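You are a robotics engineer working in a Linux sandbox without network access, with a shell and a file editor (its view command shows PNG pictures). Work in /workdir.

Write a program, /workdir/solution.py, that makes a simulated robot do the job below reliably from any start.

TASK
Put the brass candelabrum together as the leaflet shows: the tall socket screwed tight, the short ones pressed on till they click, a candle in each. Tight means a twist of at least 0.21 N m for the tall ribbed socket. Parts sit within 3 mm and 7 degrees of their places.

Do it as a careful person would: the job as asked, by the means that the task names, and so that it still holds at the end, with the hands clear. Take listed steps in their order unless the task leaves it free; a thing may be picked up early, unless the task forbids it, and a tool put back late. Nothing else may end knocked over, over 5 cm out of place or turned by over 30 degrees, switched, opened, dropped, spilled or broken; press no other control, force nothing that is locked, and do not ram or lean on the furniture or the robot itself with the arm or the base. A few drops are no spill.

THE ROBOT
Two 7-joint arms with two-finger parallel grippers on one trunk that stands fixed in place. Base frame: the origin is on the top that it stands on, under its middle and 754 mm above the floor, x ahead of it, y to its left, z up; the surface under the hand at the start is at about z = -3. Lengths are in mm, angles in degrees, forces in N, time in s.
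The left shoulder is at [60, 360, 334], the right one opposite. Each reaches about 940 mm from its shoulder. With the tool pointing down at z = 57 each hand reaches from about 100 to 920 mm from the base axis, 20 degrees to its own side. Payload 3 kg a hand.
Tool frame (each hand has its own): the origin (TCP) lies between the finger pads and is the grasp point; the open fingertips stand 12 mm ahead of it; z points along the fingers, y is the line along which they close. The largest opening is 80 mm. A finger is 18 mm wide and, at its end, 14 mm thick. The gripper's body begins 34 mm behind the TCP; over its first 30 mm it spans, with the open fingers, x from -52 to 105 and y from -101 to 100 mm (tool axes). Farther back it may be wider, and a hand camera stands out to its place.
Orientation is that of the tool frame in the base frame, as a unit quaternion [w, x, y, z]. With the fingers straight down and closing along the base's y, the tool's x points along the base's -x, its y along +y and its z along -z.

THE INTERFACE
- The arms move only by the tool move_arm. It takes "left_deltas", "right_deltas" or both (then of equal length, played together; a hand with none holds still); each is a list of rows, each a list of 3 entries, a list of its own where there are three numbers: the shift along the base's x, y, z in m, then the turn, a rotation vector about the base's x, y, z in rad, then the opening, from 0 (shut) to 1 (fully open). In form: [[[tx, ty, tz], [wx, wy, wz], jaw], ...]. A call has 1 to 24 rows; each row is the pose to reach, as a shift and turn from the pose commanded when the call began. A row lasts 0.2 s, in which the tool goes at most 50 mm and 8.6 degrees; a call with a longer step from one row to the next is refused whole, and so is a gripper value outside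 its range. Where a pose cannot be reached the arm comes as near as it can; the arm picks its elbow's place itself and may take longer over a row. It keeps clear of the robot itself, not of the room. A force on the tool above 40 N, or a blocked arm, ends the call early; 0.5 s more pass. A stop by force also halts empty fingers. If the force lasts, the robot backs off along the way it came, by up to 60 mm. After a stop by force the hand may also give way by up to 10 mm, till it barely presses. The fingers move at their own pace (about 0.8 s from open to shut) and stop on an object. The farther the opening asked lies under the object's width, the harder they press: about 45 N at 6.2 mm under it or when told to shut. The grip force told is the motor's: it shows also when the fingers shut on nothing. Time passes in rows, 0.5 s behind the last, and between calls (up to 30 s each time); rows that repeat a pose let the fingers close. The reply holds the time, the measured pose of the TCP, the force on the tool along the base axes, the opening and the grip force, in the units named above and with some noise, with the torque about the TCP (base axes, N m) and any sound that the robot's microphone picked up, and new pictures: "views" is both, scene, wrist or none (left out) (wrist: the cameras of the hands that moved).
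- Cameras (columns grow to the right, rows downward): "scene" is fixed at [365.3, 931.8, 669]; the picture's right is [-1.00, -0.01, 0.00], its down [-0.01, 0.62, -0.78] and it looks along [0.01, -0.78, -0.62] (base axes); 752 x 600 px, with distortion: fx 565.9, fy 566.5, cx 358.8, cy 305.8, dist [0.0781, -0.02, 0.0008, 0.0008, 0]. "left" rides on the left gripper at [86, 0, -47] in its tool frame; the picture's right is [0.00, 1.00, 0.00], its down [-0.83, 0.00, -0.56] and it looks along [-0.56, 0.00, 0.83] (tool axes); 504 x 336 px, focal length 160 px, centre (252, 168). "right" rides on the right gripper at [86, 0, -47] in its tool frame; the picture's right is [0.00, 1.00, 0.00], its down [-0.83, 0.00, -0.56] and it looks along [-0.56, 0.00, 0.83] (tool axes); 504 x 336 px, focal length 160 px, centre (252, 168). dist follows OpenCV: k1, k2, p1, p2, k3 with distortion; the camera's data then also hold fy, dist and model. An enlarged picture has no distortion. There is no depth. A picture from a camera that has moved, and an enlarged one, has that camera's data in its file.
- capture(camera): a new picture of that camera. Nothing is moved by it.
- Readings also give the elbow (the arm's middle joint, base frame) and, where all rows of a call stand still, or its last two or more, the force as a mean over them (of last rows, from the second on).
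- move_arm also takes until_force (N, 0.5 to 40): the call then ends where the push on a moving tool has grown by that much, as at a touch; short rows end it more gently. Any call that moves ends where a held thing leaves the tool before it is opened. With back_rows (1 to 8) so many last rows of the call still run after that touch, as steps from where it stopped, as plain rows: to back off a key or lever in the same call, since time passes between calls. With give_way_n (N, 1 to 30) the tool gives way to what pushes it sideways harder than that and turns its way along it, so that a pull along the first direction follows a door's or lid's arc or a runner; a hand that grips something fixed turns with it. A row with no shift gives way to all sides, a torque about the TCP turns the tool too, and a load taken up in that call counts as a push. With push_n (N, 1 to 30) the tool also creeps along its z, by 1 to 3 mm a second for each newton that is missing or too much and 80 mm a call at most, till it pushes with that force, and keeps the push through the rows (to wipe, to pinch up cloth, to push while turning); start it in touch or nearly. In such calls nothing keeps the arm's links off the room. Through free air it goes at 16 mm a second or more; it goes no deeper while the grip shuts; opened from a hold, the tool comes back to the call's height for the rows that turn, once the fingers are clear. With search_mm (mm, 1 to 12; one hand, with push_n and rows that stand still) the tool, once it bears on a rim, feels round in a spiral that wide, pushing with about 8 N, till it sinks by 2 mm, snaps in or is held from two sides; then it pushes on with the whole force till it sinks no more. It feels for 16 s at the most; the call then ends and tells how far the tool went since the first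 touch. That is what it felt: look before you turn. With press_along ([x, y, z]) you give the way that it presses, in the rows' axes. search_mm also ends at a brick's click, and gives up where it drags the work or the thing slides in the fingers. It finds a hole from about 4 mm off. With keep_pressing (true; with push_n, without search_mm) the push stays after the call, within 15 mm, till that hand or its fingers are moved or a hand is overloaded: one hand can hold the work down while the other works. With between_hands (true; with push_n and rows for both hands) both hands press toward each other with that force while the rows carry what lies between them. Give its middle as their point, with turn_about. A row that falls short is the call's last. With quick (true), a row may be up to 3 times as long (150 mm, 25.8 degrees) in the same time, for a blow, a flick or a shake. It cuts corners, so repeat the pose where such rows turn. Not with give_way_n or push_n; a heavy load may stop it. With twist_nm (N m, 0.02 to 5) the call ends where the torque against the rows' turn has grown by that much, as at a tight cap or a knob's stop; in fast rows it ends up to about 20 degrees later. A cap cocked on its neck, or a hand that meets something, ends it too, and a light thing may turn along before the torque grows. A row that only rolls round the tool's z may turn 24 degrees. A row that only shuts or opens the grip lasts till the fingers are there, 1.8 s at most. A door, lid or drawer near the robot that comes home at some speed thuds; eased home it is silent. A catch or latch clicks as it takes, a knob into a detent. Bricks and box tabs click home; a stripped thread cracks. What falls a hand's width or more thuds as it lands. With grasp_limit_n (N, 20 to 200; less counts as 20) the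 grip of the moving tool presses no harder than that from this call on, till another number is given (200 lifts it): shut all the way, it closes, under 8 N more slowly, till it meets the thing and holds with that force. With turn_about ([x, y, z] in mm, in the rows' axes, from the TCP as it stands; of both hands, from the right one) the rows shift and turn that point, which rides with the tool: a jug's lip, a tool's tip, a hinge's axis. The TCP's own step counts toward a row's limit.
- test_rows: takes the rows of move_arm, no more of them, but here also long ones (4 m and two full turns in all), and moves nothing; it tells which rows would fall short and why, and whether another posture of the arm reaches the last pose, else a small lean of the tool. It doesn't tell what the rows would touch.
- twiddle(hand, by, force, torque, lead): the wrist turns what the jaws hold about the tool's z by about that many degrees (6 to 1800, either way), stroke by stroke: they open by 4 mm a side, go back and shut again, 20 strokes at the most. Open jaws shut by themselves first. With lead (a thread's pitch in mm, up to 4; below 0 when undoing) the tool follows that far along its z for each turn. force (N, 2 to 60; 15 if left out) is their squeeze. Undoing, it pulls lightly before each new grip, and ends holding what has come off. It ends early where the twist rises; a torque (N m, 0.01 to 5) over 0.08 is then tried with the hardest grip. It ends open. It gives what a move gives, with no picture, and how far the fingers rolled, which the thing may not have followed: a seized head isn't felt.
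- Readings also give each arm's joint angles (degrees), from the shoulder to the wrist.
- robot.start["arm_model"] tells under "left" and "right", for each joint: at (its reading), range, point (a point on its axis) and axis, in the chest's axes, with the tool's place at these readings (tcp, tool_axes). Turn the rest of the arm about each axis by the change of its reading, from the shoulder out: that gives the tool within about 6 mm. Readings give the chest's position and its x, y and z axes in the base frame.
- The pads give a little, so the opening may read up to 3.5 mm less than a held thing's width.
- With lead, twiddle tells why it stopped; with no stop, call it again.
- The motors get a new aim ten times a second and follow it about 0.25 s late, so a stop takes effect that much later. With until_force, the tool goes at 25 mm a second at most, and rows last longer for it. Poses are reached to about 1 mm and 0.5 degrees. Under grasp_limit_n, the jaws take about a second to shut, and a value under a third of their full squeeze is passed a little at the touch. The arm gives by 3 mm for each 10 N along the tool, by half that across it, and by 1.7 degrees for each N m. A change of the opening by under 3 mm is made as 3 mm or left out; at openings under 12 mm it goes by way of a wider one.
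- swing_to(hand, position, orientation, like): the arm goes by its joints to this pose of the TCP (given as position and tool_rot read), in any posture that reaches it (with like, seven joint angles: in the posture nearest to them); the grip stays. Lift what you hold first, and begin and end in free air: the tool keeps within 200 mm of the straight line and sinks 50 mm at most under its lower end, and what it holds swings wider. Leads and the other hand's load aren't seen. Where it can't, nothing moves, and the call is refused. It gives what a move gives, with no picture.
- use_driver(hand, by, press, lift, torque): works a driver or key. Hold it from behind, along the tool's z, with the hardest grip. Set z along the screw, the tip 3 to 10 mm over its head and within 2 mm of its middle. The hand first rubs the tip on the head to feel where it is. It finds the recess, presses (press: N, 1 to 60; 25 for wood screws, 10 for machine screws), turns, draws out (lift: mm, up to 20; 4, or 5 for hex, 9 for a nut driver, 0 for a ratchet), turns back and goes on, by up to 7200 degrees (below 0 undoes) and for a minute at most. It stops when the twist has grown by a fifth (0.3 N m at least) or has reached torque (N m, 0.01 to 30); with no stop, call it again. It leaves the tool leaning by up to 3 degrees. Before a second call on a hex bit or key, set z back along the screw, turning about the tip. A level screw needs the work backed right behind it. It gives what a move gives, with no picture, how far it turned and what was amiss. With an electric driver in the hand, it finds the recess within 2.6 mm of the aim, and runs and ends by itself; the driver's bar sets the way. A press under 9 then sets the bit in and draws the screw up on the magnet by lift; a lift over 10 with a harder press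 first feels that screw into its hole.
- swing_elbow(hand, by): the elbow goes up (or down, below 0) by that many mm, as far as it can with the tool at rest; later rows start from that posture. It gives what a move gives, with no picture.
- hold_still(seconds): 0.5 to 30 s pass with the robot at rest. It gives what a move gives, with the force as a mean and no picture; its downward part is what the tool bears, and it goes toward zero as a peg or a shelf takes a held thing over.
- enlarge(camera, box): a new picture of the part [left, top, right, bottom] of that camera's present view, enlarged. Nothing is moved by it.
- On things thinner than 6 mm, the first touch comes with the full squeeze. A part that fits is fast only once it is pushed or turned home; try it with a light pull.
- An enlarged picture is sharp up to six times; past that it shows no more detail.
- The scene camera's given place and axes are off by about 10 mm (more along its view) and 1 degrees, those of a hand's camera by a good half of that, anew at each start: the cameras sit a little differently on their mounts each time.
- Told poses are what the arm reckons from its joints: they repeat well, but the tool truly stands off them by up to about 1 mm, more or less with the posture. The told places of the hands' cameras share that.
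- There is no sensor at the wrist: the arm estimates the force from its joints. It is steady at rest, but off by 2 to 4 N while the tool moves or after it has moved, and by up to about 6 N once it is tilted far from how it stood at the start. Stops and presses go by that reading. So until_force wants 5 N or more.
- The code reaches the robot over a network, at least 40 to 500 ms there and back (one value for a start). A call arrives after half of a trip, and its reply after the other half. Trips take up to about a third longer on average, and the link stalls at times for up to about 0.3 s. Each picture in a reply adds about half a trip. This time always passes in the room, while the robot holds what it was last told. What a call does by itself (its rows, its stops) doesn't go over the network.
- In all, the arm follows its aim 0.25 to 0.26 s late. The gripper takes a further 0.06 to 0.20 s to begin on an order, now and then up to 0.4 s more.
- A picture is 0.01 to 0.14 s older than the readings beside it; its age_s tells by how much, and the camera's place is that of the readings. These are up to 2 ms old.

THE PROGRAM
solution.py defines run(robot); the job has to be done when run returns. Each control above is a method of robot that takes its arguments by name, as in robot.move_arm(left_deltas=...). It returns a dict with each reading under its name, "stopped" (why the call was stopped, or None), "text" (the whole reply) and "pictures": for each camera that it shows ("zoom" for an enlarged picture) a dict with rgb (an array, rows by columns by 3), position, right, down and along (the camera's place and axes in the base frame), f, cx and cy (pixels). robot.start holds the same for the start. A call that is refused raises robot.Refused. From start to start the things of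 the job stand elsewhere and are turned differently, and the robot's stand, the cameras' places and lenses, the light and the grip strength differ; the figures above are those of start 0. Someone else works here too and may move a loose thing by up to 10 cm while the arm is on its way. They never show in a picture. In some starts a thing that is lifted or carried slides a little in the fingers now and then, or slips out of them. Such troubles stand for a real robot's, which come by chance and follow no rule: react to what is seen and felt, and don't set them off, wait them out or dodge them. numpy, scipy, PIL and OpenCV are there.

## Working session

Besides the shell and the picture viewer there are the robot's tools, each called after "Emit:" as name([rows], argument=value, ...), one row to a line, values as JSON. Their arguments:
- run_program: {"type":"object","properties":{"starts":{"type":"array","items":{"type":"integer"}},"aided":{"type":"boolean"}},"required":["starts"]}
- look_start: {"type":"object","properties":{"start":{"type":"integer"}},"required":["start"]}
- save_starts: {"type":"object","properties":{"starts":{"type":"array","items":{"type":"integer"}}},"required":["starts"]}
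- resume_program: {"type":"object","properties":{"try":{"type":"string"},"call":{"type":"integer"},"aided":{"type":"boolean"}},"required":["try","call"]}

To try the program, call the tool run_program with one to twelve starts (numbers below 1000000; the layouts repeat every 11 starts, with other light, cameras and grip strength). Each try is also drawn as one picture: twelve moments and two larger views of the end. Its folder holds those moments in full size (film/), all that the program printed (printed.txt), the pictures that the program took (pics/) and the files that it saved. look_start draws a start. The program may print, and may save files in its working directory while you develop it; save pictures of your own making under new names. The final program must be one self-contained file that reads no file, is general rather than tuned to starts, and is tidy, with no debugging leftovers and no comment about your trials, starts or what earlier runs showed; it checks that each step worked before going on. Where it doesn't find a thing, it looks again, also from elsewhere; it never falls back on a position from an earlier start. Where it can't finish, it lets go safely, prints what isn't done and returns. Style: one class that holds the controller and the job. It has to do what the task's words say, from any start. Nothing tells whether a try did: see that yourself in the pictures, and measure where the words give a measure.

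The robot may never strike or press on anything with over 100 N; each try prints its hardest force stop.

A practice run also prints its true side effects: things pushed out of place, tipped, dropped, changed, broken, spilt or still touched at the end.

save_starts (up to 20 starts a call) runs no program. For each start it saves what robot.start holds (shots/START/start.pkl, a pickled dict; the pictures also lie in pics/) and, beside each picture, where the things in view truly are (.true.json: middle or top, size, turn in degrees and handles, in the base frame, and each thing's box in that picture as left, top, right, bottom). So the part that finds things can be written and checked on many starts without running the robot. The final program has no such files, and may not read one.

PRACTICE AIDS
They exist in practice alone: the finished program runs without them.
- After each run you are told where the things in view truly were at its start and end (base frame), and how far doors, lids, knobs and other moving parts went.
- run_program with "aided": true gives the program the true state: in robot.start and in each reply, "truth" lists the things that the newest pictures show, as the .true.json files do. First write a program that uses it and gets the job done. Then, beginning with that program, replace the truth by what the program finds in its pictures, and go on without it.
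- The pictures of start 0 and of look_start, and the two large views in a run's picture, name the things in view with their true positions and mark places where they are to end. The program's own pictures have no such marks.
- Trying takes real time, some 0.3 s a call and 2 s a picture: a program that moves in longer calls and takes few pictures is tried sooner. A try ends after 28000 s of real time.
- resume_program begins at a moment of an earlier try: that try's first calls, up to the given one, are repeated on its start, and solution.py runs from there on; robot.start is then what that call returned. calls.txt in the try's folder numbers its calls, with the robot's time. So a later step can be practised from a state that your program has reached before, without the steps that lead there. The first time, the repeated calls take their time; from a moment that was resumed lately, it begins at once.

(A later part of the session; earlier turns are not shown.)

```bash
cd /workdir && cat src/j_hands.py
```

```text
    # ---------------------------------------------------------------------------- handling

    def stances(self, arm, kind, poses, ways, ignore, lift=20):
        """Tool poses that hold a part in each pose, by each grip and from each side, and what they cost.

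        The hand must be free to draw back from there, and to rise by lift.
        """
        spun = np.array(poses)[:, None, None] @ spins(kind)
        tools = spun @ inverse(np.array([way.pose for way in ways]))[:, None]
        levers = (tools - spun @ frame(SHAPES[kind].middle))[..., :2, 3]
        tilts = angle_between(tools[..., :3, 2], -Z)
        widths, skew, cost = np.array([(way.width, way.skew, way.cost) for way in ways]).T[..., None]
        cost = cost + (tilts / 35) ** 2
        cost[(tilts > 66) | (np.linalg.norm(levers, axis=-1) > 25) | (skew > 0) & (spun[..., 2, 1] < 0.97)] = np.inf
        for (back, up, weight), width in product(((0, 0, 1), (25, 0, 0), (55, 0, 0.3), (0, lift, 0.3)), set(widths.flat)):
            alive = np.isfinite(cost) & (widths == width)
            moved = frame(up * Z) @ tools[alive] @ frame(-back * Z)
            cost[alive] += (weight + 0.01) * self.ease(arm, moved, hand_balls(width + PLAY), ignore)
        return tools, cost

    def plans(self, items, goals, onward=0.0, lean=180, variants=1):
        """The ways to take one of the parts and set it into one of the goal poses; onward is what each goal adds."""
        kind, found = items[0].kind, []
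        ways = [way for variant in range(variants) for way in grips(kind, variant) if way.lean <= lean]
        for arm in self.arms if len(goals) else ():
            setting = {}
            for item in items:
                tools, taking = (part[0] for part in self.stances(arm, kind, [item.pose], ways, [item]))
                usable = [w for w in np.argsort(taking.min(1))[:12] if np.isfinite(taking[w].min())]
                new = [w for w in usable if w not in setting]
                if new:
                    setting.update(zip(new, self.stances(arm, kind, goals, [ways[w] for w in new], (), 50)[1].min(2).T))
                for w in usable:
                    costs = setting[w] + onward
                    found += [Record(cost=taking[w, s] + costs.min(), arm=arm, item=item, tool=tools[w, s], way=ways[w],
                                     goals=[goals[g] for g in np.argsort(costs)[:np.isfinite(costs).sum()]])
                              for s in np.argsort(taking[w])[:2]]
        return sorted((plan for plan in found if np.isfinite(plan.cost)), key=lambda plan: plan.cost)[:12]

    def stopovers(self, kind, targets=(), avoid=()):
        """Poses on free spots of the trays, and what it costs to take a part on from each, to the targets if given."""
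        spots = np.vstack([carry(tray.pose, lattice((105, 105, 0), 21) + tray.form.height * Z) for tray in self.trays])
        space = room(spots + 15 * Z, self.screens(), 90) - SHAPES[kind].half[0]
        cost = 100 / np.maximum(space, 1) + 300 / np.maximum(room(spots + 80 * Z, self.screens(), 150), 1)
        cost[space < 25] = np.inf
        for place in [self.foot.pose[:3, 3], *avoid]:
            cost += np.maximum(240 - np.linalg.norm(spots - place, axis=1), 0) / 15
        poses = []
        for _ in range(6):
            spot = spots[cost.argmin()]
            if np.isfinite(cost.min()):
                poses += [resting(kind, spot, tilt, yaw) for tilt in PARTS[kind].rests if tilt == 0 or 80 < tilt < 100
                          for yaw in range(0, 360, 45 if tilt else 360)]
            cost += np.maximum(150 - np.linalg.norm(spots - spot, axis=1), 0) / 40
        if not poses:
            return [], 0.0
        ways = [way for way in grips(kind) if not way.skew]
        stance = np.hstack([self.stances(arm, kind, poses, ways, ())[1].min(2) for arm in self.arms])
        ending = np.tile([0 if way.lean <= PARTS[kind].lean else np.inf for way in ways], 2)
        if len(targets):
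            ending += np.hstack([self.stances(arm, kind, targets, ways, (), 50)[1].min((0, 2)) for arm in self.arms])
        onward = np.full(len(poses), np.inf)
        for _ in range(3):
            onward = (stance + np.minimum(ending, (stance + onward[:, None]).min(0))).min(1) + 3
        return poses, onward

    def in_the_way(self, items):
        """The loose neighbours to clear away so that one of the parts can be grasped, and that part."""
        options = []
        for item, arm in product(items, self.arms):
            ways = grips(item.kind)
            tools, cost = (part[0] for part in self.stances(arm, item.kind, [item.pose], ways, self.loose))
            for w, s in np.argwhere(np.isfinite(cost)):
                balls = hand_balls(ways[w].width + PLAY)
                swept = placed(balls, np.array([shifted(tools[w, s], 20 * Z)]
                                               + [tools[w, s] @ frame(-back * Z) for back in (0, 25, 55)]))
                others = [other for other in self.loose
                          if other is not item and (room(swept, [other], 60) - balls[:, 3]).min() < 2]
                options += [(cost[w, s] + 15 * len(others), others, item)] * bool(others)
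        return min(options, key=lambda option: option[0], default=(0, [], None))[1:]

    def approach(self, arm, hover, beyond, point, span):
        """Comes to the hover pose by way of a higher one beside it; gives a view from there, or None without a way."""
        away = unit(hover[:3, 3] - beyond[:3, 3])
        firsts = np.array([shifted(hover, back * away) @ frame(aside * Y)
                           for back, aside in ((45, 50), (45, -50), (25, 30), (25, -30), (25, 0))])
        balls = self.bulk(arm)
        least = min(4, self.clearance(arm, [hover], balls)[0] - 0.5)
        cost = self.ease(arm, firsts, balls) + (0, 0, 1, 1, 3)
        for best in np.argsort(cost)[:np.isfinite(cost).sum()]:
            down = line(firsts[best], hover, 12)
            if self.clearance(arm, down, balls).min() > least and self.travel(arm, firsts[best], down + [beyond]):
                view = self.look(arm, point, span)
                self.glide(arm, hover)
                return view
        return None

    def reach(self, plan):
        """Brings the fingers to a part as planned, by a fresh look at it; tells whether there was a way."""
        arm, item = plan.arm, plan.item
        log("plan", item.kind, arm.name, "%.1f" % plan.cost, plan.tool[:3, 3], "z", plan.tool[:3, 2], "x", plan.tool[:3, 0], "lean", plan.way.lean, "to", plan.goals[0][:3, 3], plan.goals[0][:3, 2])  #D
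        item.pose, hold = plan.tool @ plan.way.pose, inverse(plan.way.pose)
        load = load_balls(item.kind, plan.way.pose)
        back = frame(min(np.min(load[:, 2] - load[:, 3]) - 20, -20) * Z)
        arm.jaw = plan.way.width + PLAY
        sight = middle(item), 2 * item.form.half.max() + 40
        first = self.approach(arm, plan.tool @ back, plan.tool, *sight)
        if not first:
            return False
        views = [first, self.look(arm, *sight)]
        score = self.refit(item, views)
        log("refit %.2f" % score, middle(item) - sight[0], item.pose[:3, 2])  #D
        show("take " + item.kind, views, [item], self.screens())  #D
        if score < 0.45:
            self.loose.remove(item)
            raise RuntimeError(f"the {item.kind} is not where it was")
        tool = item.pose @ hold
        self.glide(arm, tool @ back, 5)
        if self.glide(arm, tool, 4, until_force=8):
            if apart(arm.pose, tool) > 3:
                raise RuntimeError(f"the fingers met something on their way to the {item.kind}")
            self.glide(arm, shifted(arm.pose, Z))
        return True

    def take(self, plans):
        """Picks up a part by the first of the plans to which there is a way, and gives that plan."""
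        plan = next(filter(self.reach, plans), None)
        if plan:
            arm, item, way = plan.arm, plan.item, plan.way
            self.set_jaw(arm, 0)
            if not (2 * item.form.radius - 4 if way.skew else way.width) - 4.5 < arm.opening < way.width + 2.5:
                raise RuntimeError(f"the fingers did not close on the {item.kind}")
            self.loose.remove(item)
            arm.held, arm.grip, arm.skew = item, inverse(arm.pose) @ item.pose, way.skew
            self.withdraw(arm)
        return plan

    def drag(self, items):
        """Slides a low part into the open under the shut fingertips; tells whether one of them could be reached."""
        plans, steps = [], np.array([turn(Z, yaw)[:3, 0] for yaw in range(0, 360, 15)])
        for item in (item for item in items if middle(item)[2] < self.ground(middle(item)) + 22):
            fronts = middle(item) + item.form.radius * steps
            free = room(fronts + DRAG * steps + 25 * Z, [each for each in self.things(item) if each.kind not in FLAT])
            free *= self.ground(fronts + DRAG * steps) < self.ground(fronts - 3 * steps) + 2
            free *= np.abs(steps @ np.cross(item.pose[:3, 2], Z)) < 0.3  # it would roll
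            step = steps[np.argmax(free + 0.1 * ndimage.uniform_filter1d(free, 7, mode="wrap"))]
            rims = carry(item.pose, edges(item.form, carry(inverse(item.pose), middle(item) + 300 * Z), 2)[0])
            top = rims[np.argmax(rims @ (Z + 0.3 * step))] - 4 * step
            tools = np.array([pointing(top, yaw, tilt) @ frame((9 * np.sign(tilt), 0, -12))
                              for yaw in range(0, 360, 15) for tilt in range(-30, 55, 6)])
            for arm in self.arms:
                cost = sum(self.ease(arm, moved, hand_balls(0), [item])
                           for moved in (tools, tools @ frame(-25 * Z), frame(DRAG * step - 5 * Z) @ tools))
                plans += [Record(cost=cost[i], arm=arm, item=item, tool=tools[i], step=DRAG * step,
                                 goals=[item.pose],  #D
                                 way=Record(pose=inverse(tools[i]) @ item.pose, width=-PLAY, lean=0))
                          for i in np.argsort(cost)[:6] if np.isfinite(cost[i]) and free.max() > 0]
        plan = next(filter(self.reach, sorted(plans, key=lambda plan: plan.cost)), None)
        if plan:
            arm, item = plan.arm, plan.item
            rows = [arm.pose] * 5 + line(arm.pose, shifted(arm.pose, plan.step), 2)
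            self.play(arm, rows, push_n=8, press_along=[0, 0, -1])
            self.withdraw(arm)
            self.loose.remove(item)
            self.recover()
        return bool(plan)

    def withdraw(self, arm):
        """Lifts a held part till it is free, or draws the empty hand back till it is."""
        way = Z if arm.held else -arm.pose[:3, 2]
        poses = [shifted(arm.pose, far * way) for far in range(20, 170, 10)]
        balls = load_balls(arm.held.kind, arm.grip) if arm.held else np.vstack([hand_balls(0), self.bulk(arm)])
        balls = balls[balls[:, 2] > -10] if not arm.held else balls
        self.glide(arm, poses[np.argmax(self.clearance(arm, poses, balls) > 8)], 8)

    def measure_grip(self, arm):
        """Finds how the held part sits between the fingers now."""
        item = thing(arm.held.kind, arm.grip)
        view = self.look(arm, carry(arm.pose, middle(item)), 2 * item.form.half.max() + 35)
        for each in [view] + view.blinds:
            each.pose = inverse(arm.pose) @ each.pose
        item.pose[1, 3] -= middle(item)[1]
        guesses = [thing(item.kind, turn(Y, angle) @ item.pose) for angle in range(-24, 25, 4)]
        guesses = [item] + best_matches(guesses, [view], (), lattice((10, 0, 14), 1), 1)[:2]
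        for guess in guesses:
            guess.score = fit([guess], [view], (), (3, 1.5, 1), (2, 0.3, 2), (0.5, 4, 4 if item.kind == "arm" else 0.5))
        item.score += 0.04
        best = max(guesses, key=lambda guess: guess.score)
        log("grip", np.array([g.score for g in guesses]), twist_between(arm.grip, best.pose) * np.repeat((1, 57.3), 3))  #D
        show("grip " + item.kind, [view], [best])  #D
        if best.score < 0.35:
            raise RuntimeError(f"the {item.kind} is not seen in the hand")
        arm.grip = best.pose

    def bring(self, arm, targets, tip=None):
        """Carries the held part over one of the targets, or over their tip; gives that target as turned, and a view."""
        way = Record(pose=arm.grip, width=arm.opening + 1, skew=arm.skew, cost=0)
        tools, cost = self.stances(arm, arm.held.kind, targets, [way], (), 50)
        tools, cost = tools.reshape(-1, 4, 4), (cost + 2 * np.arange(len(targets))[:, None, None]).ravel()
        for best in np.argsort(cost)[:min(np.isfinite(cost).sum(), 8)]:
            target = tools[best] @ arm.grip
            hover = shifted(tools[best], 15 * Z if tip is None else (tip[2] + 12 - target[2, 3]) * Z)
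            log("bring %.1f" % cost[best], tools[best][:3, 3], tools[best][:3, 2], tools[best][:3, 0])  #D
            view = self.approach(arm, hover, tools[best], target[:3, 3] if tip is None else tip - 10 * Z, 80)
            if view:
                return target, view
        raise RuntimeError(f"there is no way to bring the {arm.held.kind} to its place")

    def let_go(self, arm):
        """Opens the fingers and draws them back; the part is loose again, where the hand left it."""
        item, arm.held = arm.held, None
        item.pose = arm.pose @ arm.grip
        self.loose.append(item)
        self.set_jaw(arm, arm.opening + PLAY + 1)
        self.withdraw(arm)
        return item

    def set_down(self, arm, targets):
        """Stands or lays the held part on a tray."""
        target, _ = self.bring(arm, targets)
        if not arm.skew:
            self.measure_grip(arm)
        tool = target @ inverse(arm.grip)
        self.glide(arm, shifted(tool, 5 * Z), 5)
        self.glide(arm, shifted(tool, -3 * Z), 1, until_force=5)
        log("down", twist_between(tool, arm.pose) * np.repeat((1, 57.3), 3))  #D
        self.let_go(arm).pose = target
```

```bash
cd /workdir && cat src/k_job.py
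```

```text
    # --------------------------------------------------------------------------------- job

    def fetch(self, kind, targets):
        """Gets a part into a hand so that it can be set into one of the targets, and gives that arm."""
        for _ in range(10):
            items = [item for item in self.loose if item.kind == kind]
            items = [item for item in items if apart(item.pose, targets[0]) < 45] or items
            if not items:
                raise RuntimeError(f"no {kind} is in sight")
            for variants in (1, 25):
                direct = self.plans(items, targets, 0.7 * np.arange(len(targets)), PARTS[kind].lean, variants)
                plan = self.take(plan for plan in direct if plan.cost < 16)
                if not plan:
                    plans = self.plans(items, *self.stopovers(kind, targets), variants=variants)
                    plans += [plan for plan in direct if plan.cost >= 16]
                    plan = self.take(sorted(plans, key=lambda plan: plan.cost))
                if any(plan is each for each in direct):
                    return plan.arm
                if plan:
                    self.set_down(plan.arm, plan.goals)
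                    break
            else:
                others, item = self.in_the_way(items)
                if not (others and self.clear_away(others, [middle(item)]) or self.drag(items)):
                    raise RuntimeError(f"no {kind} can be grasped")
        raise RuntimeError(f"the {kind} cannot be got into the hand the right way round")

    def clear_away(self, items, avoid=()):
        """Moves one of the parts to a free spot, away from the places to avoid; tells whether it could."""
        items = [item for item in items if item.kind == items[0].kind]
        plan = self.take(self.plans(items, *self.stopovers(items[0].kind, avoid=avoid), variants=5))
        if plan:
            self.set_down(plan.arm, plan.goals)
        return bool(plan)

    def aim(self, arm, seat):
        """Brings the held part just over its seat, by what the camera shows of both; gives the pose to lower it to."""
        near = seat.tip - 10 * Z, 32
        target, first = self.bring(arm, seat.targets, seat.tip)
        seat.near = True
        views = [first] + self.glances(arm, near[0], 80)
        self.measure_grip(arm)
        for view, aside in product(views, (-1.5, 1.5)):
            view.blinds.append(thing(seat.kind, view.tool @ frame(aside * Y + X) @ arm.grip))
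        group = [thing(item.kind, item.pose) for item in self.built]
        guide = group[self.built.index(seat.guide)]
        score = fit(group, views, (), (5, 2), (3, 3, 1), within=near)
        log("aim %.2f" % score, (guide.pose - seat.guide.pose)[:3, 3])  #D
        score = max(score, fit([guide], views, group, (1.5, 1), (1, 1, 0.5), within=(seat.tip, 20)))
        shift = (guide.pose - seat.guide.pose)[:3, 3]
        log("aim %.2f" % score, shift)  #D
        show("aim " + seat.kind, views, group, (), near)  #D
        if score < 0.4:
            raise RuntimeError(f"the place for the {seat.kind} is not where it was")
        return shifted(target, shift)

    def insert(self, arm, seat):
        """Lowers the held part onto its seat; a socket stops a little higher, where its thread or catch begins."""
        for attempt in range(3):
            target = self.aim(arm, seat)
            tool = target @ inverse(arm.grip)
            for over, step in ((7, 3), (3, 1)):
                self.glide(arm, shifted(tool, (seat.tip[2] - target[2, 3] + over) * Z), step)
            log("off", twist_between(tool, arm.pose) * np.repeat((1, 57.3), 3))  #D
            self.glide(arm, shifted(tool, -Z), 2, until_force=7)
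            log("end", twist_between(tool, arm.pose) * np.repeat((1, 57.3), 3))  #D
            deep = max(tool[2, 3] + 4, tool[2, 3] + (seat.tip - target[:3, 3])[2] - (2.5 if "socket" in seat.kind else 35))
            if attempt and arm.pose[2, 3] > deep:
                self.feel_in(arm)
            if arm.pose[2, 3] < deep:
                return
            self.withdraw(arm)
        raise RuntimeError(f"the {seat.kind} does not go onto its seat")

    def feel_in(self, arm):
        """Works a part that bears on a rim or a corner into its place."""
        down = dict(push_n=8, press_along=[0, 0, -1])
        self.play(arm, [arm.pose] * 4, search_mm=4, **down)
        if arm.held.kind == "arm":
            part = arm.pose @ arm.grip
            self.play(arm, [part @ turn(Z, 6 * np.sin(i * np.pi / 12)) @ inverse(arm.grip) for i in range(24)], **down)

    def screw(self, arm):
        """Screws the held socket down, till it bears more than the twist asked for without turning on."""
        for _ in range(6):
            reply = self.read(self.robot.twiddle(hand=arm.name, by=1800, force=20, torque=1.4 * TIGHT, lead=1.25))
            if reply["stopped"]:
                self.set_jaw(arm, 0)
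                idle = arm.torque[2]
                for _ in range(3):
                    self.play(arm, [arm.pose @ turn(Z, 0.7)] * 5)
                    if arm.torque[2] - idle > 1.2 * TIGHT:
                        return
        raise RuntimeError("the tall socket does not get tight")

    def press(self, arm):
        """Presses the held socket down till it clicks."""
        for force in (18, 30, 30):
            if not self.clicked:
                self.play(arm, [arm.pose] * 10, push_n=force, press_along=[0, 0, -1])
        if not self.clicked:
            self.glide(arm, shifted(arm.pose, -4 * Z), 0.3, until_force=6)
        if not self.clicked:
            raise RuntimeError("the short socket does not click")
        self.play(arm, [arm.pose] * 6, push_n=3, press_along=[0, 0, -1])

    def occupant(self, seat, views, highest, *but):
        """The part as the views show it on a seat, or up to highest mm over it, with its score."""
        guesses = [thing(seat.kind, shifted(seat.pose, rise * Z)) for rise in np.arange(0, highest, 4)]
        for guess in guesses:
            guess.score = fit([guess], views, self.screens(*but), (4, 2, 1), (2, 2, 1.5), (1, 1, 3))
        best = max(guesses, key=lambda guess: guess.score + 0.03 * (guess is guesses[0]))
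        log("check", np.array([g.score for g in guesses]), twist_between(seat.pose, best.pose) * np.repeat((1, 57.3), 3))  #D
        show("check " + seat.kind, views, [best], self.screens(*but))  #D
        return best

    def check(self, arm, item, seat):
        """Looks whether a part that was let go sits on its seat."""
        self.loose.remove(item)
        self.built.append(item)
        views = self.glances(arm, carry(seat.pose, item.form.middle), 2 * item.form.half.max() + 50)
        self.built.remove(item)
        seen = self.occupant(seat, views, max((item.pose - seat.pose)[2, 3], 0) + 12)
        if seen.score < 0.45 or apart(seen.pose, seat.pose) > 3.5:
            self.loose.append(seen)
            raise RuntimeError(f"the {item.kind} does not sit in its place")

    def has_landed(self, seat):
        """Looks, after a mishap, whether the part is on its seat all the same; one that stuck counts as loose."""
        views = self.look_around(carry(seat.pose, SHAPES[seat.kind].middle))
        self.loose = [item for item in self.loose if apart(item.pose, seat.pose) > 20]
        seen = self.occupant(seat, views, 24)
        if seen.score < 0.52:
            return False
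        if apart(seen.pose, seat.pose) < 3.5 and ("socket" not in seat.kind or seat.fast):
            return True
        self.loose.append(seen)
        return False

    def add(self, kind, guide, offset, depth):
        """Sets a part at an offset from its guide, which it first meets depth mm higher; gives the part."""
        save(self, kind)  #D
        seat = Record(kind=kind, guide=guide, fast=False)
        for attempt in range(TRIES):
            seat.pose, seat.near = guide.pose @ offset, False
            seat.tip = carry(seat.pose, depth * Z)
            seat.targets = [shifted(seat.pose, short * Z) for short in np.arange(0, np.clip(depth - 35, 1, 60), 5)]
            try:
                arm = self.fetch(kind, seat.targets)
                self.clicked = False
                self.insert(arm, seat)
                if "socket" in kind:
                    (self.screw if kind == "tall socket" else self.press)(arm)
                    seat.fast = True
                self.check(arm, self.let_go(arm), seat)
                break
            except (RuntimeError, self.robot.Refused) as trouble:
                log("TROUBLE", trouble)  #D
                save(self, "trouble")  #D
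                if attempt == TRIES - 1:
                    raise
                self.recover()
                if seat.near and self.has_landed(seat):
                    break
        self.built.append(thing(kind, seat.pose))
        return self.built[-1]

    def free_hands(self):
        """Takes both hands off the work, and sets down what they hold."""
        for arm in self.arms:
            if not arm.held and arm.jaw < arm.opening - 3:
                self.set_jaw(arm, arm.opening + PLAY)
            if not arm.resting:
                with suppress(RuntimeError):
                    self.withdraw(arm)
            for _ in range(3):
                if arm.held:
                    with suppress(RuntimeError):
                        poses, onward = self.stopovers(arm.held.kind)
                        self.set_down(arm, [poses[i] for i in np.argsort(onward)])

    def recover(self):
        """Looks anew where the hand last worked, and all over the table if a part is still missing."""
        places = [arm.pose[:3, 3] for arm in self.arms if not arm.resting]
        self.free_hands()
        for place in places:
            place = np.r_[place[:2], self.ground(place)]
            self.review(self.look_around(place), place, (170, 170, 0))
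        if self.missing():
            self.review([view for arm in self.arms for view in self.overlook(arm, STATIONS)], *WORK_AREA)

    def find_square(self):
        """Finds how the foot's square stem is turned, from close by."""
        arm, near, yaws = self.arms[0], (carry(self.foot.pose, 148 * Z), 30), []
        for side in (-30, 0, 30, 60):
            tool = pointing((0, 0, 0), side, 0)
            if self.travel(arm, shifted(tool, near[0] - carry(tool, np.array((25, 0, 70))))):
                views = [self.look(arm, near[0], 50)]
                guesses = [thing("foot", frame(self.foot.pose[:3, 3]) @ turn(Z, yaw)) for yaw in range(0, 90, 10)]
                best = max(guesses, key=lambda foot: fit([foot], views, (), (3, 1, 0.6, 0.6), (2, 2, 1), (0, 0, 8), near))
                yaws.append(heading(best.pose[:3, 0]))
                show("square", views, [best], (), near)  #D
        log("square", np.array(yaws))  #D
        if not yaws:
            raise RuntimeError("the foot's stem cannot be looked at")
        mean = np.angle(np.exp(4j * np.radians(yaws)).sum(), deg=True) / 4
        self.foot.pose = frame(self.foot.pose[:3, 3]) @ turn(Z, mean + np.median((yaws - mean + 45) % 90 - 45))

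    def find_pegs(self, branches):
        """Finds how the arms have come to lie within their play on the stem."""
        arm = next(arm for arm in self.arms if not arm.resting)
        self.travel(arm, shifted(arm.pose, 50 * Z))
        views = self.glances(arm, middle(branches[0]), 260)
        for branch in branches:
            guesses = [thing("arm", branch.pose @ turn(Z, yaw)) for yaw in (-4, -2, 0, 2, 4)]
            others = [item for item in self.built if item is not branch]
            best = max(guesses, key=lambda guess: fit([guess], views, others, (3, 2, 1), (2, 2, 1), (0, 0, 2)))
            log("pegs", twist_between(branch.pose, best.pose) * np.repeat((1, 57.3), 3))  #D
            branch.pose = frame(branch.pose[:3, 3], best.pose[:3, :3])
        show("pegs", views, branches, self.built)  #D

    def make_room(self):
        """Moves away the parts that could no longer be grasped once the arms are on."""
        crown = [thing("arm", self.foot.pose @ frame(z * Z) @ turn(Z, yaw)) for z, yaw in ((100, 0), (116, 90))]
        crown += [thing(kind, branch.pose @ frame((x, 0, 18))) for branch in crown for x in (-100, 100)
                  for kind in ("pan", "short socket")]
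        for item in list(self.loose):
            if item.kind not in ("column", "arm") and np.linalg.norm((item.pose - self.foot.pose)[:2, 3]) < 230:
                self.built += crown
                cost = min(self.stances(arm, item.kind, [item.pose], grips(item.kind), [item])[1].min()
                           for arm in self.arms)
                del self.built[-len(crown):]
                if cost > 15:
                    log("make room", item.kind, middle(item), cost)  #D
                    try:
                        self.clear_away([item])
                    except RuntimeError:
                        self.recover()

    def build(self):
        """The steps of the leaflet, in its order."""
        stack = (("column", 30, 0), ("arm", 100, 0), ("arm", 116, 90), ("ball", 132, 0), ("pan", 162, 0),
                 ("tall socket", 165, 0))
        stacked = [self.add(kind, self.foot, frame(z * Z) @ turn(Z, yaw), 175 - z) for kind, z, yaw in stack]
        self.find_pegs(stacked[1:3])
        pegs = list(product(stacked[1:3], (-100, 100)))
        for branch, x in pegs:
            self.add("pan", branch, frame((x, 0, 16)), 13.5)
        sockets = [self.add("short socket", branch, frame((x, 0, 19)), 10.5) for branch, x in pegs]
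        for socket in sockets + stacked[-1:]:
            self.add("candle", socket, frame((socket.form.height - CUP) * Z), CUP)

    def run(self):
        try:
            self.survey()
            self.find_square()
            self.make_room()
            self.build()
        except (RuntimeError, self.robot.Refused) as trouble:
            log(traceback.format_exc())  #D
            done = [item.kind for item in self.built]
            left = [f"{part.count - done.count(kind)} x {kind}" for kind, part in PARTS.items()
                    if done.count(kind) < part.count]
            print(f"Not finished: {trouble}. Not in place: {', '.join(left)}.")
        for arm in self.arms:
            with suppress(RuntimeError, self.robot.Refused):
                self.free_hands()
                self.rest(arm)


def run(robot):
    return guarded(lambda: Assembler(Spy(robot)).run())  #D
    Assembler(robot).run()
```

```bash
cd /workdir && cat src/a_head.py src/b_shapes.py src/c_vision.py
```

```text
"""Puts the brass candelabrum together with two arms and their hand cameras.

Lengths are in mm, angles in degrees, forces in N; poses are 4 x 4 matrices in the base frame.
"""
from contextlib import suppress
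from functools import lru_cache
from itertools import product
from types import SimpleNamespace as Record

import cv2
import numpy as np
from scipy import ndimage
from scipy.spatial.transform import Rotation

cv2.setNumThreads(1)

# ---------------------------------------------------------------------------------- geometry

X, Y, Z = np.eye(3)


def unit(v):
    return v / np.maximum(np.linalg.norm(v, axis=-1, keepdims=True), 1e-9)


def frame(place=(0, 0, 0), axes=np.eye(3)):
    pose = np.eye(4)
    pose[:3, :3], pose[:3, 3] = axes, place
    return pose


def turn(axis, angle):
    return frame(axes=Rotation.from_rotvec(np.radians(angle) * axis).as_matrix())


def inverse(pose):
    return np.linalg.inv(pose)


def carry(pose, points):
    return points @ pose[:3, :3].T + pose[:3, 3]


def pointing(place, yaw, tilt):
    """A tool pose with the fingers down, turned by yaw and tilted so that its camera rises."""
    return frame(place) @ turn(Z, yaw) @ turn(Y, 180 + tilt)


def shifted(pose, by):
    return frame(by) @ pose


def nudged(pose, twist):
    """The pose after a shift and a turn (rotation vector) about its own origin, in base axes."""
    return frame(pose[:3, 3] + twist[:3], Rotation.from_rotvec(twist[3:]).as_matrix() @ pose[:3, :3])


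def twist_between(a, b):
    rotation = Rotation.from_matrix(b[..., :3, :3] @ np.swapaxes(a[..., :3, :3], -1, -2))
    return np.concatenate([b[..., :3, 3] - a[..., :3, 3], rotation.as_rotvec()], -1)


def apart(a, b):
    return np.linalg.norm(a[:3, 3] - b[:3, 3])


def line(a, b, step, angle=4):
    """Poses from a (left out) straight to b, in steps no longer and turns no wider than given."""
    twist = twist_between(a, b)
    count = int(max(np.linalg.norm(twist[:3]) / step, np.degrees(np.linalg.norm(twist[3:])) / angle)) + 1
    return [nudged(a, twist * (i + 1) / count) for i in range(count)]


def angle_between(a, b):
    return np.degrees(np.arccos(np.clip(np.sum(unit(a) * unit(b), -1), -1, 1)))


def heading(v):
    return np.degrees(np.arctan2(v[1], v[0]))


def spaced(a, b, step):
    """Points from a to b, each in the middle of a piece at most step long."""
    count = max(1, int(np.ceil(np.linalg.norm(np.subtract(b, a)) / step)))
    return a + np.outer((np.arange(count) + 0.5) / count, np.subtract(b, a))


def lattice(reach, step):
    """Offsets in steps that fill a box reaching so far either way along x, y and z."""
    ranges = (np.arange(-int(r / step), int(r / step) + 1) * float(step) for r in reach)
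    return np.stack(np.meshgrid(*ranges, indexing="ij"), -1).reshape(-1, 3)


# ------------------------------------------------------------------------------------ shapes
# A thing's own frame stands in the middle of its underside, with z up.


def box(low, high, pose=np.eye(4)):
    low, high = np.array(low, float), np.array(high, float)
    return pose @ frame((low + high) / 2), np.abs(high - low) / 2


def shape(*profiles, at=None, boxes=(), rods=(), lines=()):
    """Turned bodies (radius, height pairs, standing at x = at), boxes, round rods and drawn lines."""
    lathes = [(x * X, tuple(profile)) for x, profile in zip(at or [0] * len(profiles), profiles)]
    extremes = [o + (s * r, s * r, z) for o, profile in lathes for r, z in profile for s in (-1, 1)]
    extremes += [carry(pose, half * s) for pose, half in boxes for s in product((-1, 1), repeat=3)]
    extremes += [end + s * radius for *ends, radius in rods for end in ends for s in (-1, 1)]
    extremes += [end for ends in lines for end in ends]
    low, high = np.min(extremes, 0), np.max(extremes, 0)
    return Record(lathes=lathes, boxes=boxes, rods=rods, lines=np.array(lines), middle=(low + high) / 2,
                  half=(high - low) / 2, height=high[2], radius=high[1])


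TUBE = np.array([(16, 0, 8), (27, 0, 8.5), (41, 0, 21), (48, 0, 23.3), (55, 0, 21), (70, 0, 9), (88, 0, 9)])
SQUARE_HOLE = np.array([(5.3, 5.3, 16), (-5.3, 5.3, 16), (-5.3, -5.3, 16), (5.3, -5.3, 16)])
BOSS = [(0, 2), (11.9, 2), (11.9, 16), (3.9, 16), (3.9, 27), (2.85, 29.5), (0, 29.5)]
NECK = [(0, 13), (4.25, 13), (4.25, 0), (12, 0), (12, 8), (15, 14)]
CANDLE = [(0, 0), (10.35, 0), (10.35, 88), (3, 100), (0, 100)]
RACK_HOLES = (-104, -52, 0, 52, 104)
RACK = box((-130, -20, 20), (130, 20, 23))
SHAPES = {
    "foot": shape([(0, 0), (74.6, 0), (74.6, 9.7), (63, 14), (31, 20), (21.8, 30), (0, 30)],
                  [(0, 149), (4.9, 149), (3.9, 158), (3.9, 173.3), (3, 175), (0, 175)],
                  boxes=[box((-5, -5, 30), (5, 5, 150))]),
    "column": shape([(7.6, 0), (18.8, 0), (18.8, 5), (12.8, 9), (17.4, 23), (17.4, 35), (10.9, 60.5), (16, 65),
                     (16, 70), (7.6, 70), (7.6, 0)]),
    "arm": shape([(5.3, 0), (16, 0), (16, 16), (5.3, 16)], BOSS, BOSS, at=(0, -100, 100),
                 rods=[(a * (s, 1, 1), b * (s, 1, 1), 4.5) for a, b in zip(TUBE, TUBE[1:]) for s in (-1, 1)],
                 lines=list(zip(SQUARE_HOLE, np.roll(SQUARE_HOLE, 1, 0)))),
    "ball": shape([(7.6, 0), (13, 0), (18.4, 7.4), (18.4, 22.6), (13, 30), (7.6, 30), (7.6, 0)]),
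    "pan": shape([(4.45, 0), (22, 0), (22, 9), (20, 9), (20, 3), (4.45, 3), (4.45, 0)]),
    "tall socket": shape(NECK + [(16.6, 14), (16.6, 30), (15, 30), (15, 56), (12.1, 56), (11, 52), (11, 32), (0, 32)]),
    "short socket": shape(NECK + [(15, 40), (12.1, 40), (11, 36), (11, 16), (0, 16)]),
    "candle": shape(CANDLE),
    "tray": shape(boxes=[box((-134.6, -134.6, 0), (134.6, 134.6, 10))]),
    "rack": shape(boxes=[RACK, box((-130, -20, 0), (-120, 20, 20)), box((120, -20, 0), (130, 20, 20))]),
    "full rack": shape(*[CANDLE] * 5, at=RACK_HOLES, boxes=[RACK]),
    "leaflet": shape(boxes=[box((0, -210, 0), (2, 210, 297), turn(Y, 31))]),
    "leaflet room": shape(boxes=[box((-4, -215, 0), (150, 215, 312), turn(Y, 28.5))]),
    "table": shape(boxes=[box((-500, -1200, -60), (1300, 1200, 0))]),
    "clutter": shape(boxes=[box((-600, -300, 0), (600, 300, 310))]),
    "arm base": shape([(0, 0), (78, 0), (78, 45), (64, 140), (64, 334), (0, 334)],
                      boxes=[box((-155, -97, 0), (15, 97, 25)), box((-155, -82, 0), (0, 82, 60))]),
    "arm guard": shape([(0, 0), (96, 0), (96, 334), (0, 334)]),
    "post": shape([(0, 0), (57, 0), (57, 50), (46, 85), (0, 85)], boxes=[box((-135, -34, 78), (77, 34, 111))],
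                  rods=[(107 * Z, 900 * Z - 200 * X, 25)]),
    "finger": shape(boxes=[box((-9.5, 0, -5.5), (9.5, 15, 12)), box((-10.5, 11, -36), (10.5, 27, -20)),
                           box((-10, 3, -32), (10, 12, -7), turn(X, 30)), box((-16, -45, -90), (16, 100, -33))]),
    "finger edges": shape(lines=[((8.8, 0.5, -5.5), (8.8, 8.5, -5.5)), ((-8.8, 0.5, -5.4), (-8.8, 7.5, -5.4)),
                                 ((8.8, 9.1, -5.5), (8.8, 9.4, 7.5)), ((8.7, 14.2, -5.5), (8.7, 14.2, 7.5)),
                                 ((8, 8.1, -5.5), (-8.8, 8.1, -5.5)), ((8.7, 15.6, -5.6), (9.3, 25.4, -22)),
                                 ((8.7, 8.3, -5.7), (9.3, 17.5, -22.2))]),
}


@lru_cache(None)
def distance_table(profile):
    """Signed distances to a profile, in cells of 0.25 mm that reach 40 mm beyond it."""
    points = np.array(profile, float)
    solid = np.zeros((int(points[:, 1].max() + 80) * 4, int(points[:, 0].max() + 40) * 4), np.uint8)
    cv2.fillPoly(solid, [np.round((points + (0, 40)) * 4).astype(np.int32)], 1)
    outside, inside = (cv2.distanceTransform(m, cv2.DIST_L2, cv2.DIST_MASK_PRECISE) for m in (1 - solid, solid))
    return (outside - np.maximum(inside - 1, 0)) / 4


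def rod_distance(points, a, b):
    along = np.clip((points - a) @ (b - a) / max((b - a) @ (b - a), 1e-9), 0, 1)
    return np.linalg.norm(points - a - along[..., None] * (b - a), axis=-1)


def distance(form, points):
    """Signed distance from points (in its own frame) to a shape."""
    nearest = np.full(points.shape[:-1], np.inf)
    for origin, profile in form.lathes:
        table, p = distance_table(profile), points - origin
        out, up = np.hypot(p[..., 0], p[..., 1]) * 4, (p[..., 2] + 40) * 4
        column, row = np.minimum(out, table.shape[1] - 1), np.clip(up, 0, table.shape[0] - 1)
        beyond = np.hypot(out - column, up - row) / 5
        nearest = np.minimum(nearest, table[(row + 0.5).astype(int), (column + 0.5).astype(int)] + beyond)
    for pose, half in form.boxes:
        out = np.abs((points - pose[:3, 3]) @ pose[:3, :3]) - half
        nearest = np.minimum(nearest, np.linalg.norm(np.maximum(out, 0), axis=-1) + np.minimum(out.max(-1), 0))
    for a, b, radius in form.rods:
        nearest = np.minimum(nearest, rod_distance(points, a, b) - radius)
    return nearest


def lathe_edges(profile, eye, step):
    """Rims and outlines that a turned body may show to an eye, as runs of (points, tangents)."""
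    corners = np.array(profile, float)
    along = unit(np.diff(corners, axis=0))
    normals = along[:, ::-1] * (1, -1)
    away, bearing = max(np.hypot(eye[0], eye[1]), 1e-6), np.arctan2(eye[1], eye[0])
    for i, ((r, z), normal) in enumerate(zip(corners, normals)):
        if i or profile[0] == profile[-1]:
            angles = np.linspace(-np.pi, np.pi, max(10, int(2 * np.pi * r / step)), endpoint=False)
            before, after = (n[0] * (away * np.cos(angles) - r) + n[1] * (eye[2] - z) > 0
                             for n in (normals[i - 1], normal))
            sharp, convex = normals[i - 1] @ normal < 0.77, along[i - 1] @ normal > 0
            if convex:
                angles = angles[before | after if sharp else before ^ after] + bearing
                c, s = np.cos(angles), np.sin(angles)
                yield np.c_[r * c, r * s, z + 0 * c], np.c_[-s, c, 0 * c]
        if normal[0] > 0.05:
            cosine = (r - normal[1] * (eye[2] - z) / normal[0]) / away
            for side in (-1, 1) if abs(cosine) < 1 else ():
                angle = bearing + side * np.arccos(cosine)
                plane = np.array([(np.cos(angle), np.sin(angle), 0), Z])
                yield straight_edge(corners[i] @ plane, corners[i + 1] @ plane, step)


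def straight_edge(a, b, step):
    points = spaced(a, b, step)
    return points, np.tile(unit(np.subtract(b, a)), (len(points), 1))


def edges(form, eye, step):
    """Points and tangents of all edges of a shape for an eye, hidden or not, in the shape's frame."""
    runs = [(p + origin, t) for origin, profile in form.lathes for p, t in lathe_edges(profile, eye - origin, step)]
    runs += [straight_edge(a, b, step) for a, b in form.lines]
    for a, b, radius in form.rods:
        aside = radius * unit(np.cross(b - a, eye - a))
        runs += [straight_edge(a + s * aside, b + s * aside, step) for s in (-1, 1)]
    for (pose, half), axis, signs in product(form.boxes, range(3), product((-1, 1), repeat=2)):
        ends = [carry(pose, half * np.roll((s, *signs), axis)) for s in (-1, 1)]
        if np.max((eye - ends[0]) @ pose[:3, :3] * np.roll((0, *signs), axis)) > 0:
            runs.append(straight_edge(*ends, step))
    return tuple(np.concatenate(part) for part in zip(*runs))


def thing(kind, pose):
    return Record(key=object(), kind=kind, form=SHAPES[kind], pose=pose)


def middle(item):
    return carry(item.pose, item.form.middle)


def room(points, things, enough=100.0):
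    """Distance from each point to the nearest of the things, or enough where it is more."""
    flat = points.reshape(-1, 3)
    limit = np.broadcast_to(enough, points.shape[:-1]).ravel()
    nearest = limit.astype(float)
    for item in things:
        centre, extent = middle(item), np.abs(item.pose[:3, :3]) @ item.form.half
        near = np.flatnonzero(np.abs(flat[:, 1] - centre[1]) < extent[1] + limit)
        near = near[(np.abs(flat[near] - centre) - extent).max(1) < limit[near]]
        if len(near):
            nearest[near] = np.minimum(nearest[near], distance(item.form, carry(inverse(item.pose), flat[near])))
    return nearest.reshape(points.shape[:-1])


def hidden(points, eye, things):
    """Which of the points have one of the things between them and the eye."""
    covered = np.zeros(len(points), bool)
    rays, lengths = unit(eye - points), np.linalg.norm(eye - points, axis=1)
    for item in things:
        start = (points - item.pose[:3, 3]) @ item.pose[:3, :3]
        way = rays @ item.pose[:3, :3] + 1e-9
        low, high = ((item.form.middle + s * item.form.half - start) / way for s in (-1, 1))
        near = np.maximum(np.minimum(low, high).max(1), 1.0)
        far = np.minimum(np.maximum(low, high).min(1), lengths)
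        test = np.flatnonzero((far > near) & ~covered)
        if len(test):
            steps = np.linspace(near[test], far[test], 28, axis=1)
            covered[test] = distance(item.form, start[test, None] + steps[..., None] * way[test, None]).min(1) < -0.3
    return covered


# ------------------------------------------------------------------------------------ vision
# A view is a picture with its camera's pose, its lens and the hand that stands in its way.

OPPONENT = np.array([(0.35, 0, 1), (0.45, 0.8, -1), (0.2, -0.8, 0)], np.float32)
SAMPLES = np.linspace(-1, 1, 33)
NARROWING = np.linspace(0.3, 0, 7)


def project(view, points):
    """Column and row of each point, and whether it falls into the picture."""
    local = (points - view.pose[:3, 3]) @ view.pose[:3, :3]
    scale = view.f / np.maximum(local[..., 2], 1.0)
    u, v = view.cx - 0.5 + local[..., 0] * scale, view.cy - 0.5 + local[..., 1] * scale
    rows, columns = view.rgb.shape[:2]
    return u, v, (local[..., 2] > 20) & (u > 1) & (u < columns - 2) & (v > 1) & (v < rows - 2)


def colours(view, points):
    u, v, _ = project(view, points)
    maps = (m.reshape(len(m), -1).astype(np.float32) for m in (u, v))
    found = cv2.remap(view.rgb, *maps, cv2.INTER_LINEAR, borderMode=cv2.BORDER_REPLICATE)
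    return found.reshape(points.shape).astype(np.float32)


def visible_edges(item, view, others, step, within=None):
    """Points, tangents and normals of the edges that a view shows of a thing, within (centre, radius)."""
    eye = view.pose[:3, 3]
    points, tangents = edges(item.form, carry(inverse(item.pose), eye), step)
    points, tangents = carry(item.pose, points), tangents @ item.pose[:3, :3].T
    keep = project(view, points)[2]
    if within is not None:
        keep &= np.linalg.norm(points - within[0], axis=1) < within[1]
    keep[keep] = ~hidden(points[keep], eye, [item] + [o for o in list(others) + view.blinds if o is not item])
    return points[keep], tangents[keep], unit(np.cross(points[keep] - eye, tangents[keep]))


def edge_field(view, shrink):
    """The steps in a shrunk picture as complex numbers: their strength and twice their direction."""
    if shrink not in view.fields:
        small = cv2.resize(view.rgb, None, fx=1 / shrink, fy=1 / shrink, interpolation=cv2.INTER_AREA) @ OPPONENT
        squared = ((cv2.Scharr(small, -1, 1, 0) + 1j * cv2.Scharr(small, -1, 0, 1)) ** 2).sum(2) / 256
        faint = (0.06 * (small[..., 0] + 15)) ** 2 + 9 * np.percentile(np.abs(squared), 20)
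        view.fields[shrink] = np.pad(squared / (np.abs(squared) + faint), (0, 1)).astype(np.complex64)
    return view.fields[shrink]


def match(group, views, others, offsets, grain):
    """For each offset of a group of things, how well its edges run along steps about grain mm wide."""
    total, count = np.zeros(len(offsets)), 10
    for item, view in product(group, views):
        step = max(2 * grain, np.linalg.norm(item.form.half) / 20)
        points, _, normals = visible_edges(item, view, others, step)
        if len(points):
            shrink = max(1, round(grain * view.f / np.mean((points - view.pose[:3, 3]) @ view.pose[:3, 2])))
            across = np.exp(-2j * np.arctan2(normals @ view.pose[:3, 1], normals @ view.pose[:3, 0]))
            for some in np.array_split(np.arange(len(offsets)), 1 + len(offsets) * len(points) // 100000):
                u, v, inside = project(view, points + offsets[some, None])
                rows, columns = ((w * inside / shrink).astype(int) for w in (v + 0.5, u + 0.5))
                total[some] += (edge_field(view, shrink)[rows, columns] * inside @ across).real
            count += len(points)
    return total / count


def best_matches(guesses, views, others, offsets, grain):
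    """The guessed things, each at its best offset, from the best match down."""
    for item in guesses:
        scores = match([item], views, others, offsets, grain)
        item.pose, item.score = shifted(item.pose, offsets[scores.argmax()]), scores.max()
    return sorted(guesses, key=lambda item: -item.score)


def scan_edges(item, view, others, reach, within=None):
    """Looks across each visible edge of a thing for steps in the picture, up to reach mm either way.

    Gives the edge points, their normals and pixel sizes, and the offsets and strengths of the steps.
    """
    eye = view.pose[:3, 3]
    focus, size = within or (middle(item), np.linalg.norm(item.form.half))
    step = max(3.5 * np.linalg.norm(focus - eye) / view.f, min(size / 22, 2.5))
    points, tangents, normals = visible_edges(item, view, others, step, within)
    if len(points) < 6:
        return None
    pixel = (points - eye) @ view.pose[:3, 2] / view.f
    offsets = np.maximum(1.15 * reach, 9 * pixel)[:, None] * SAMPLES
    across = points[:, None] + offsets[..., None] * normals[:, None]
    slide = (1.5 * pixel[:, None] * tangents)[:, None]
    shades = sum(colours(view, across + k * slide) for k in (-1, 0, 1)) @ OPPONENT / 3
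    change = np.linalg.norm(shades[:, 4:] + shades[:, 3:-1] - shades[:, 1:-3] - shades[:, :-4], axis=2) / 2
    faint = np.hypot(0.04 * (shades[..., 0].mean(1, keepdims=True) + 15), 3 * np.percentile(change, 20))
    left, here, right = change[:, :-2], change[:, 1:-1], change[:, 2:]
    strength = np.where((here >= left) & (here > right), here ** 3 / (here ** 3 + faint ** 3), 0)
    fraction = np.clip((right - left) / np.maximum(2 * (2 * here - left - right), 1e-6), -0.5, 0.5)
    places = offsets[:, 3:-3] + fraction * (offsets[:, 1:2] - offsets[:, :1])
    best = np.argsort(-strength, axis=1)[:, :4]
    return Record(points=points, normals=normals, pixel=pixel, places=np.take_along_axis(places, best, 1),
                  strength=np.take_along_axis(strength, best, 1))


def joined(scans):
    return Record(**{key: np.concatenate([vars(scan)[key] for scan in scans]) for key in vars(scans[0])})


def slopes(scan, origin):
    """How far each edge point moves along its normal for a twist about origin."""
    return np.c_[scan.normals, np.cross(scan.points - origin, scan.normals)]


def support(scan, moved=0.0, width=None):
    """For each edge point, how well a step in the picture bears it out (0 to 1)."""
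    width = np.hypot(0.8 * scan.pixel, 0.25)[:, None] if width is None else width
    miss = (scan.places - np.asarray(moved)[..., None]) / width
    return (scan.strength * np.exp(-miss ** 2 / 2)).max(-1)


def settle(scan, jacobian, spread, change, drift, widths):
    """The change of the unknowns that lays the edges on the steps; drift + change is held within spread."""
    for width in widths:
        blur = np.hypot(np.hypot(0.7 * scan.pixel, 0.15), width)[:, None]
        miss = scan.places - (jacobian @ change)[:, None]
        weights = scan.strength * np.exp(-(miss / blur) ** 2 / 2)
        weights /= (weights.sum(1, keepdims=True) + 0.15) * 4 * blur ** 2
        scaled = jacobian * spread
        normal = (scaled.T * weights.sum(1)) @ scaled + np.eye(len(spread))
        change = spread * np.linalg.solve(normal, scaled.T @ (weights * scan.places).sum(1) - drift / spread)
    return change


def fit(group, views, others=(), reach=(3.0, 1.0), shift=(5, 5, 5), tilt=(0, 0, 0), within=None):
    """Moves a group of things as one, so that its edges lie on those in the views.

    shift (mm) and tilt (degrees) are how far off it may be along and about the base axes.
    Returns the share of its edges that the pictures bear out.
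    """
    spread = np.maximum(np.r_[shift, np.radians(tilt)], 1e-6)
    drift, score = np.zeros(6), 0.0
    for far in reach:
        scans = [scan_edges(item, view, list(others) + list(group), far, within) for item in group for view in views]
        scans = [scan for scan in scans if scan]
        if not scans:
            return 0.0
        scan, origin = joined(scans), middle(group[0]) if within is None else within[0]
        jacobian, change = slopes(scan, origin), np.zeros(6)
        if far == reach[0] and len(reach) > 1:
            grid = lattice(np.minimum(0.75 * far, 2 * spread[:3]), far / 4)
            some = Record(**{key: value[::1 + len(jacobian) // 250] for key, value in vars(scan).items()})
            change[:3] = grid[np.argmax(support(some, grid @ some.normals.T, far / 6).mean(1)
                                        - 0.01 * np.sum((grid / spread[:3]) ** 2, axis=1))]
        change = settle(scan, jacobian, spread, change, drift, far * NARROWING)
        motion = nudged(frame(origin), change) @ frame(-origin)
        for item in group:
            item.pose = motion @ item.pose
        drift += change
        score = support(scan, jacobian @ change).mean()
    return score


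def align(wide, near, things, reach):
    """Adjusts the cameras' mounts, the wide views and the standing things till all edges lie on the pictures'.

    near holds one view for each hand, which shows the edges of its fingers.
    """
    names = [view.arm.name for view in near]
    spread = [(4, 4, 4, 1, 1, 1)] * len(near) + [(0.3, 0.3, 0.3, 0.06, 0.06, 0.06)] * len(wide)
    spread = np.ravel(np.array(spread + [(8, 8, 5, 0.1, 0.1, 3)] * len(things)) * np.repeat((1, np.pi / 180), 3))
    drift = np.zeros_like(spread)
    for far in reach:
        scans, rows = [], []
        for v, view in enumerate(near + wide):
            for t, item in enumerate(view.marks if v < len(near) else things, len(near + wide)):
                scan = scan_edges(item, view, things, far / 4 if v < len(near) else far)
                if scan:
                    row = np.zeros((len(scan.points), len(spread) // 6, 6))
                    camera = -(slopes(scan, view.pose[:3, 3]).reshape(-1, 2, 3) @ view.pose[:3, :3]).reshape(-1, 6)
                    row[:, names.index(view.arm.name)] = camera
                    if v >= len(near):
                        row[:, v], row[:, t] = camera, slopes(scan, item.pose[:3, 3])
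                    scans.append(scan)
                    rows.append(row.reshape(len(row), -1))
        change = settle(joined(scans), np.vstack(rows), spread, 0 * drift, drift, far * NARROWING)
        drift += change
        twists = change.reshape(-1, 6)
        for view, twist in zip(near, twists):
            view.arm.mount = view.arm.mount @ nudged(np.eye(4), twist)
            view.pose = view.told @ view.arm.mount
        for view, twist in zip(wide, twists[len(near):]):
            view.pose = view.pose @ nudged(np.eye(4), twist + twists[names.index(view.arm.name)])
        for item, twist in zip(things, twists[len(near + wide):]):
            item.pose = nudged(item.pose, twist)


def blobs(views, grid, screens, white):
    """Places on a grid (3 mm cells) where the views agree on a small brass or white patch, the plainest first."""
    total, count = np.zeros((2, *grid.shape[:2]))
    for view in views:
        seen = project(view, grid)[2]
        seen[seen] = ~hidden(grid[seen], view.pose[:3, 3], screens + view.blinds)
        red, green, blue = np.moveaxis(colours(view, grid), 2, 0)
        brass = (green - blue) / (green + blue + 25) - np.maximum((red - green) / (red + green + 10) - 0.25, 0)
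        total += seen * (1.5 * blue / (blue + 120) if white else brass)
        count += seen
    tint = ndimage.gaussian_filter(total / np.maximum(count, 1), 2.5)
    tint /= np.maximum(ndimage.gaussian_filter(np.minimum(count, 1), 2.5), 0.7)
    tint -= ndimage.grey_opening(tint, 21)
    peaks = np.argwhere((tint == ndimage.maximum_filter(tint, 7)) & (tint > 0.04))
    return sorted(((tint[i, j], grid[i, j]) for i, j in peaks), key=lambda peak: -peak[0])
```

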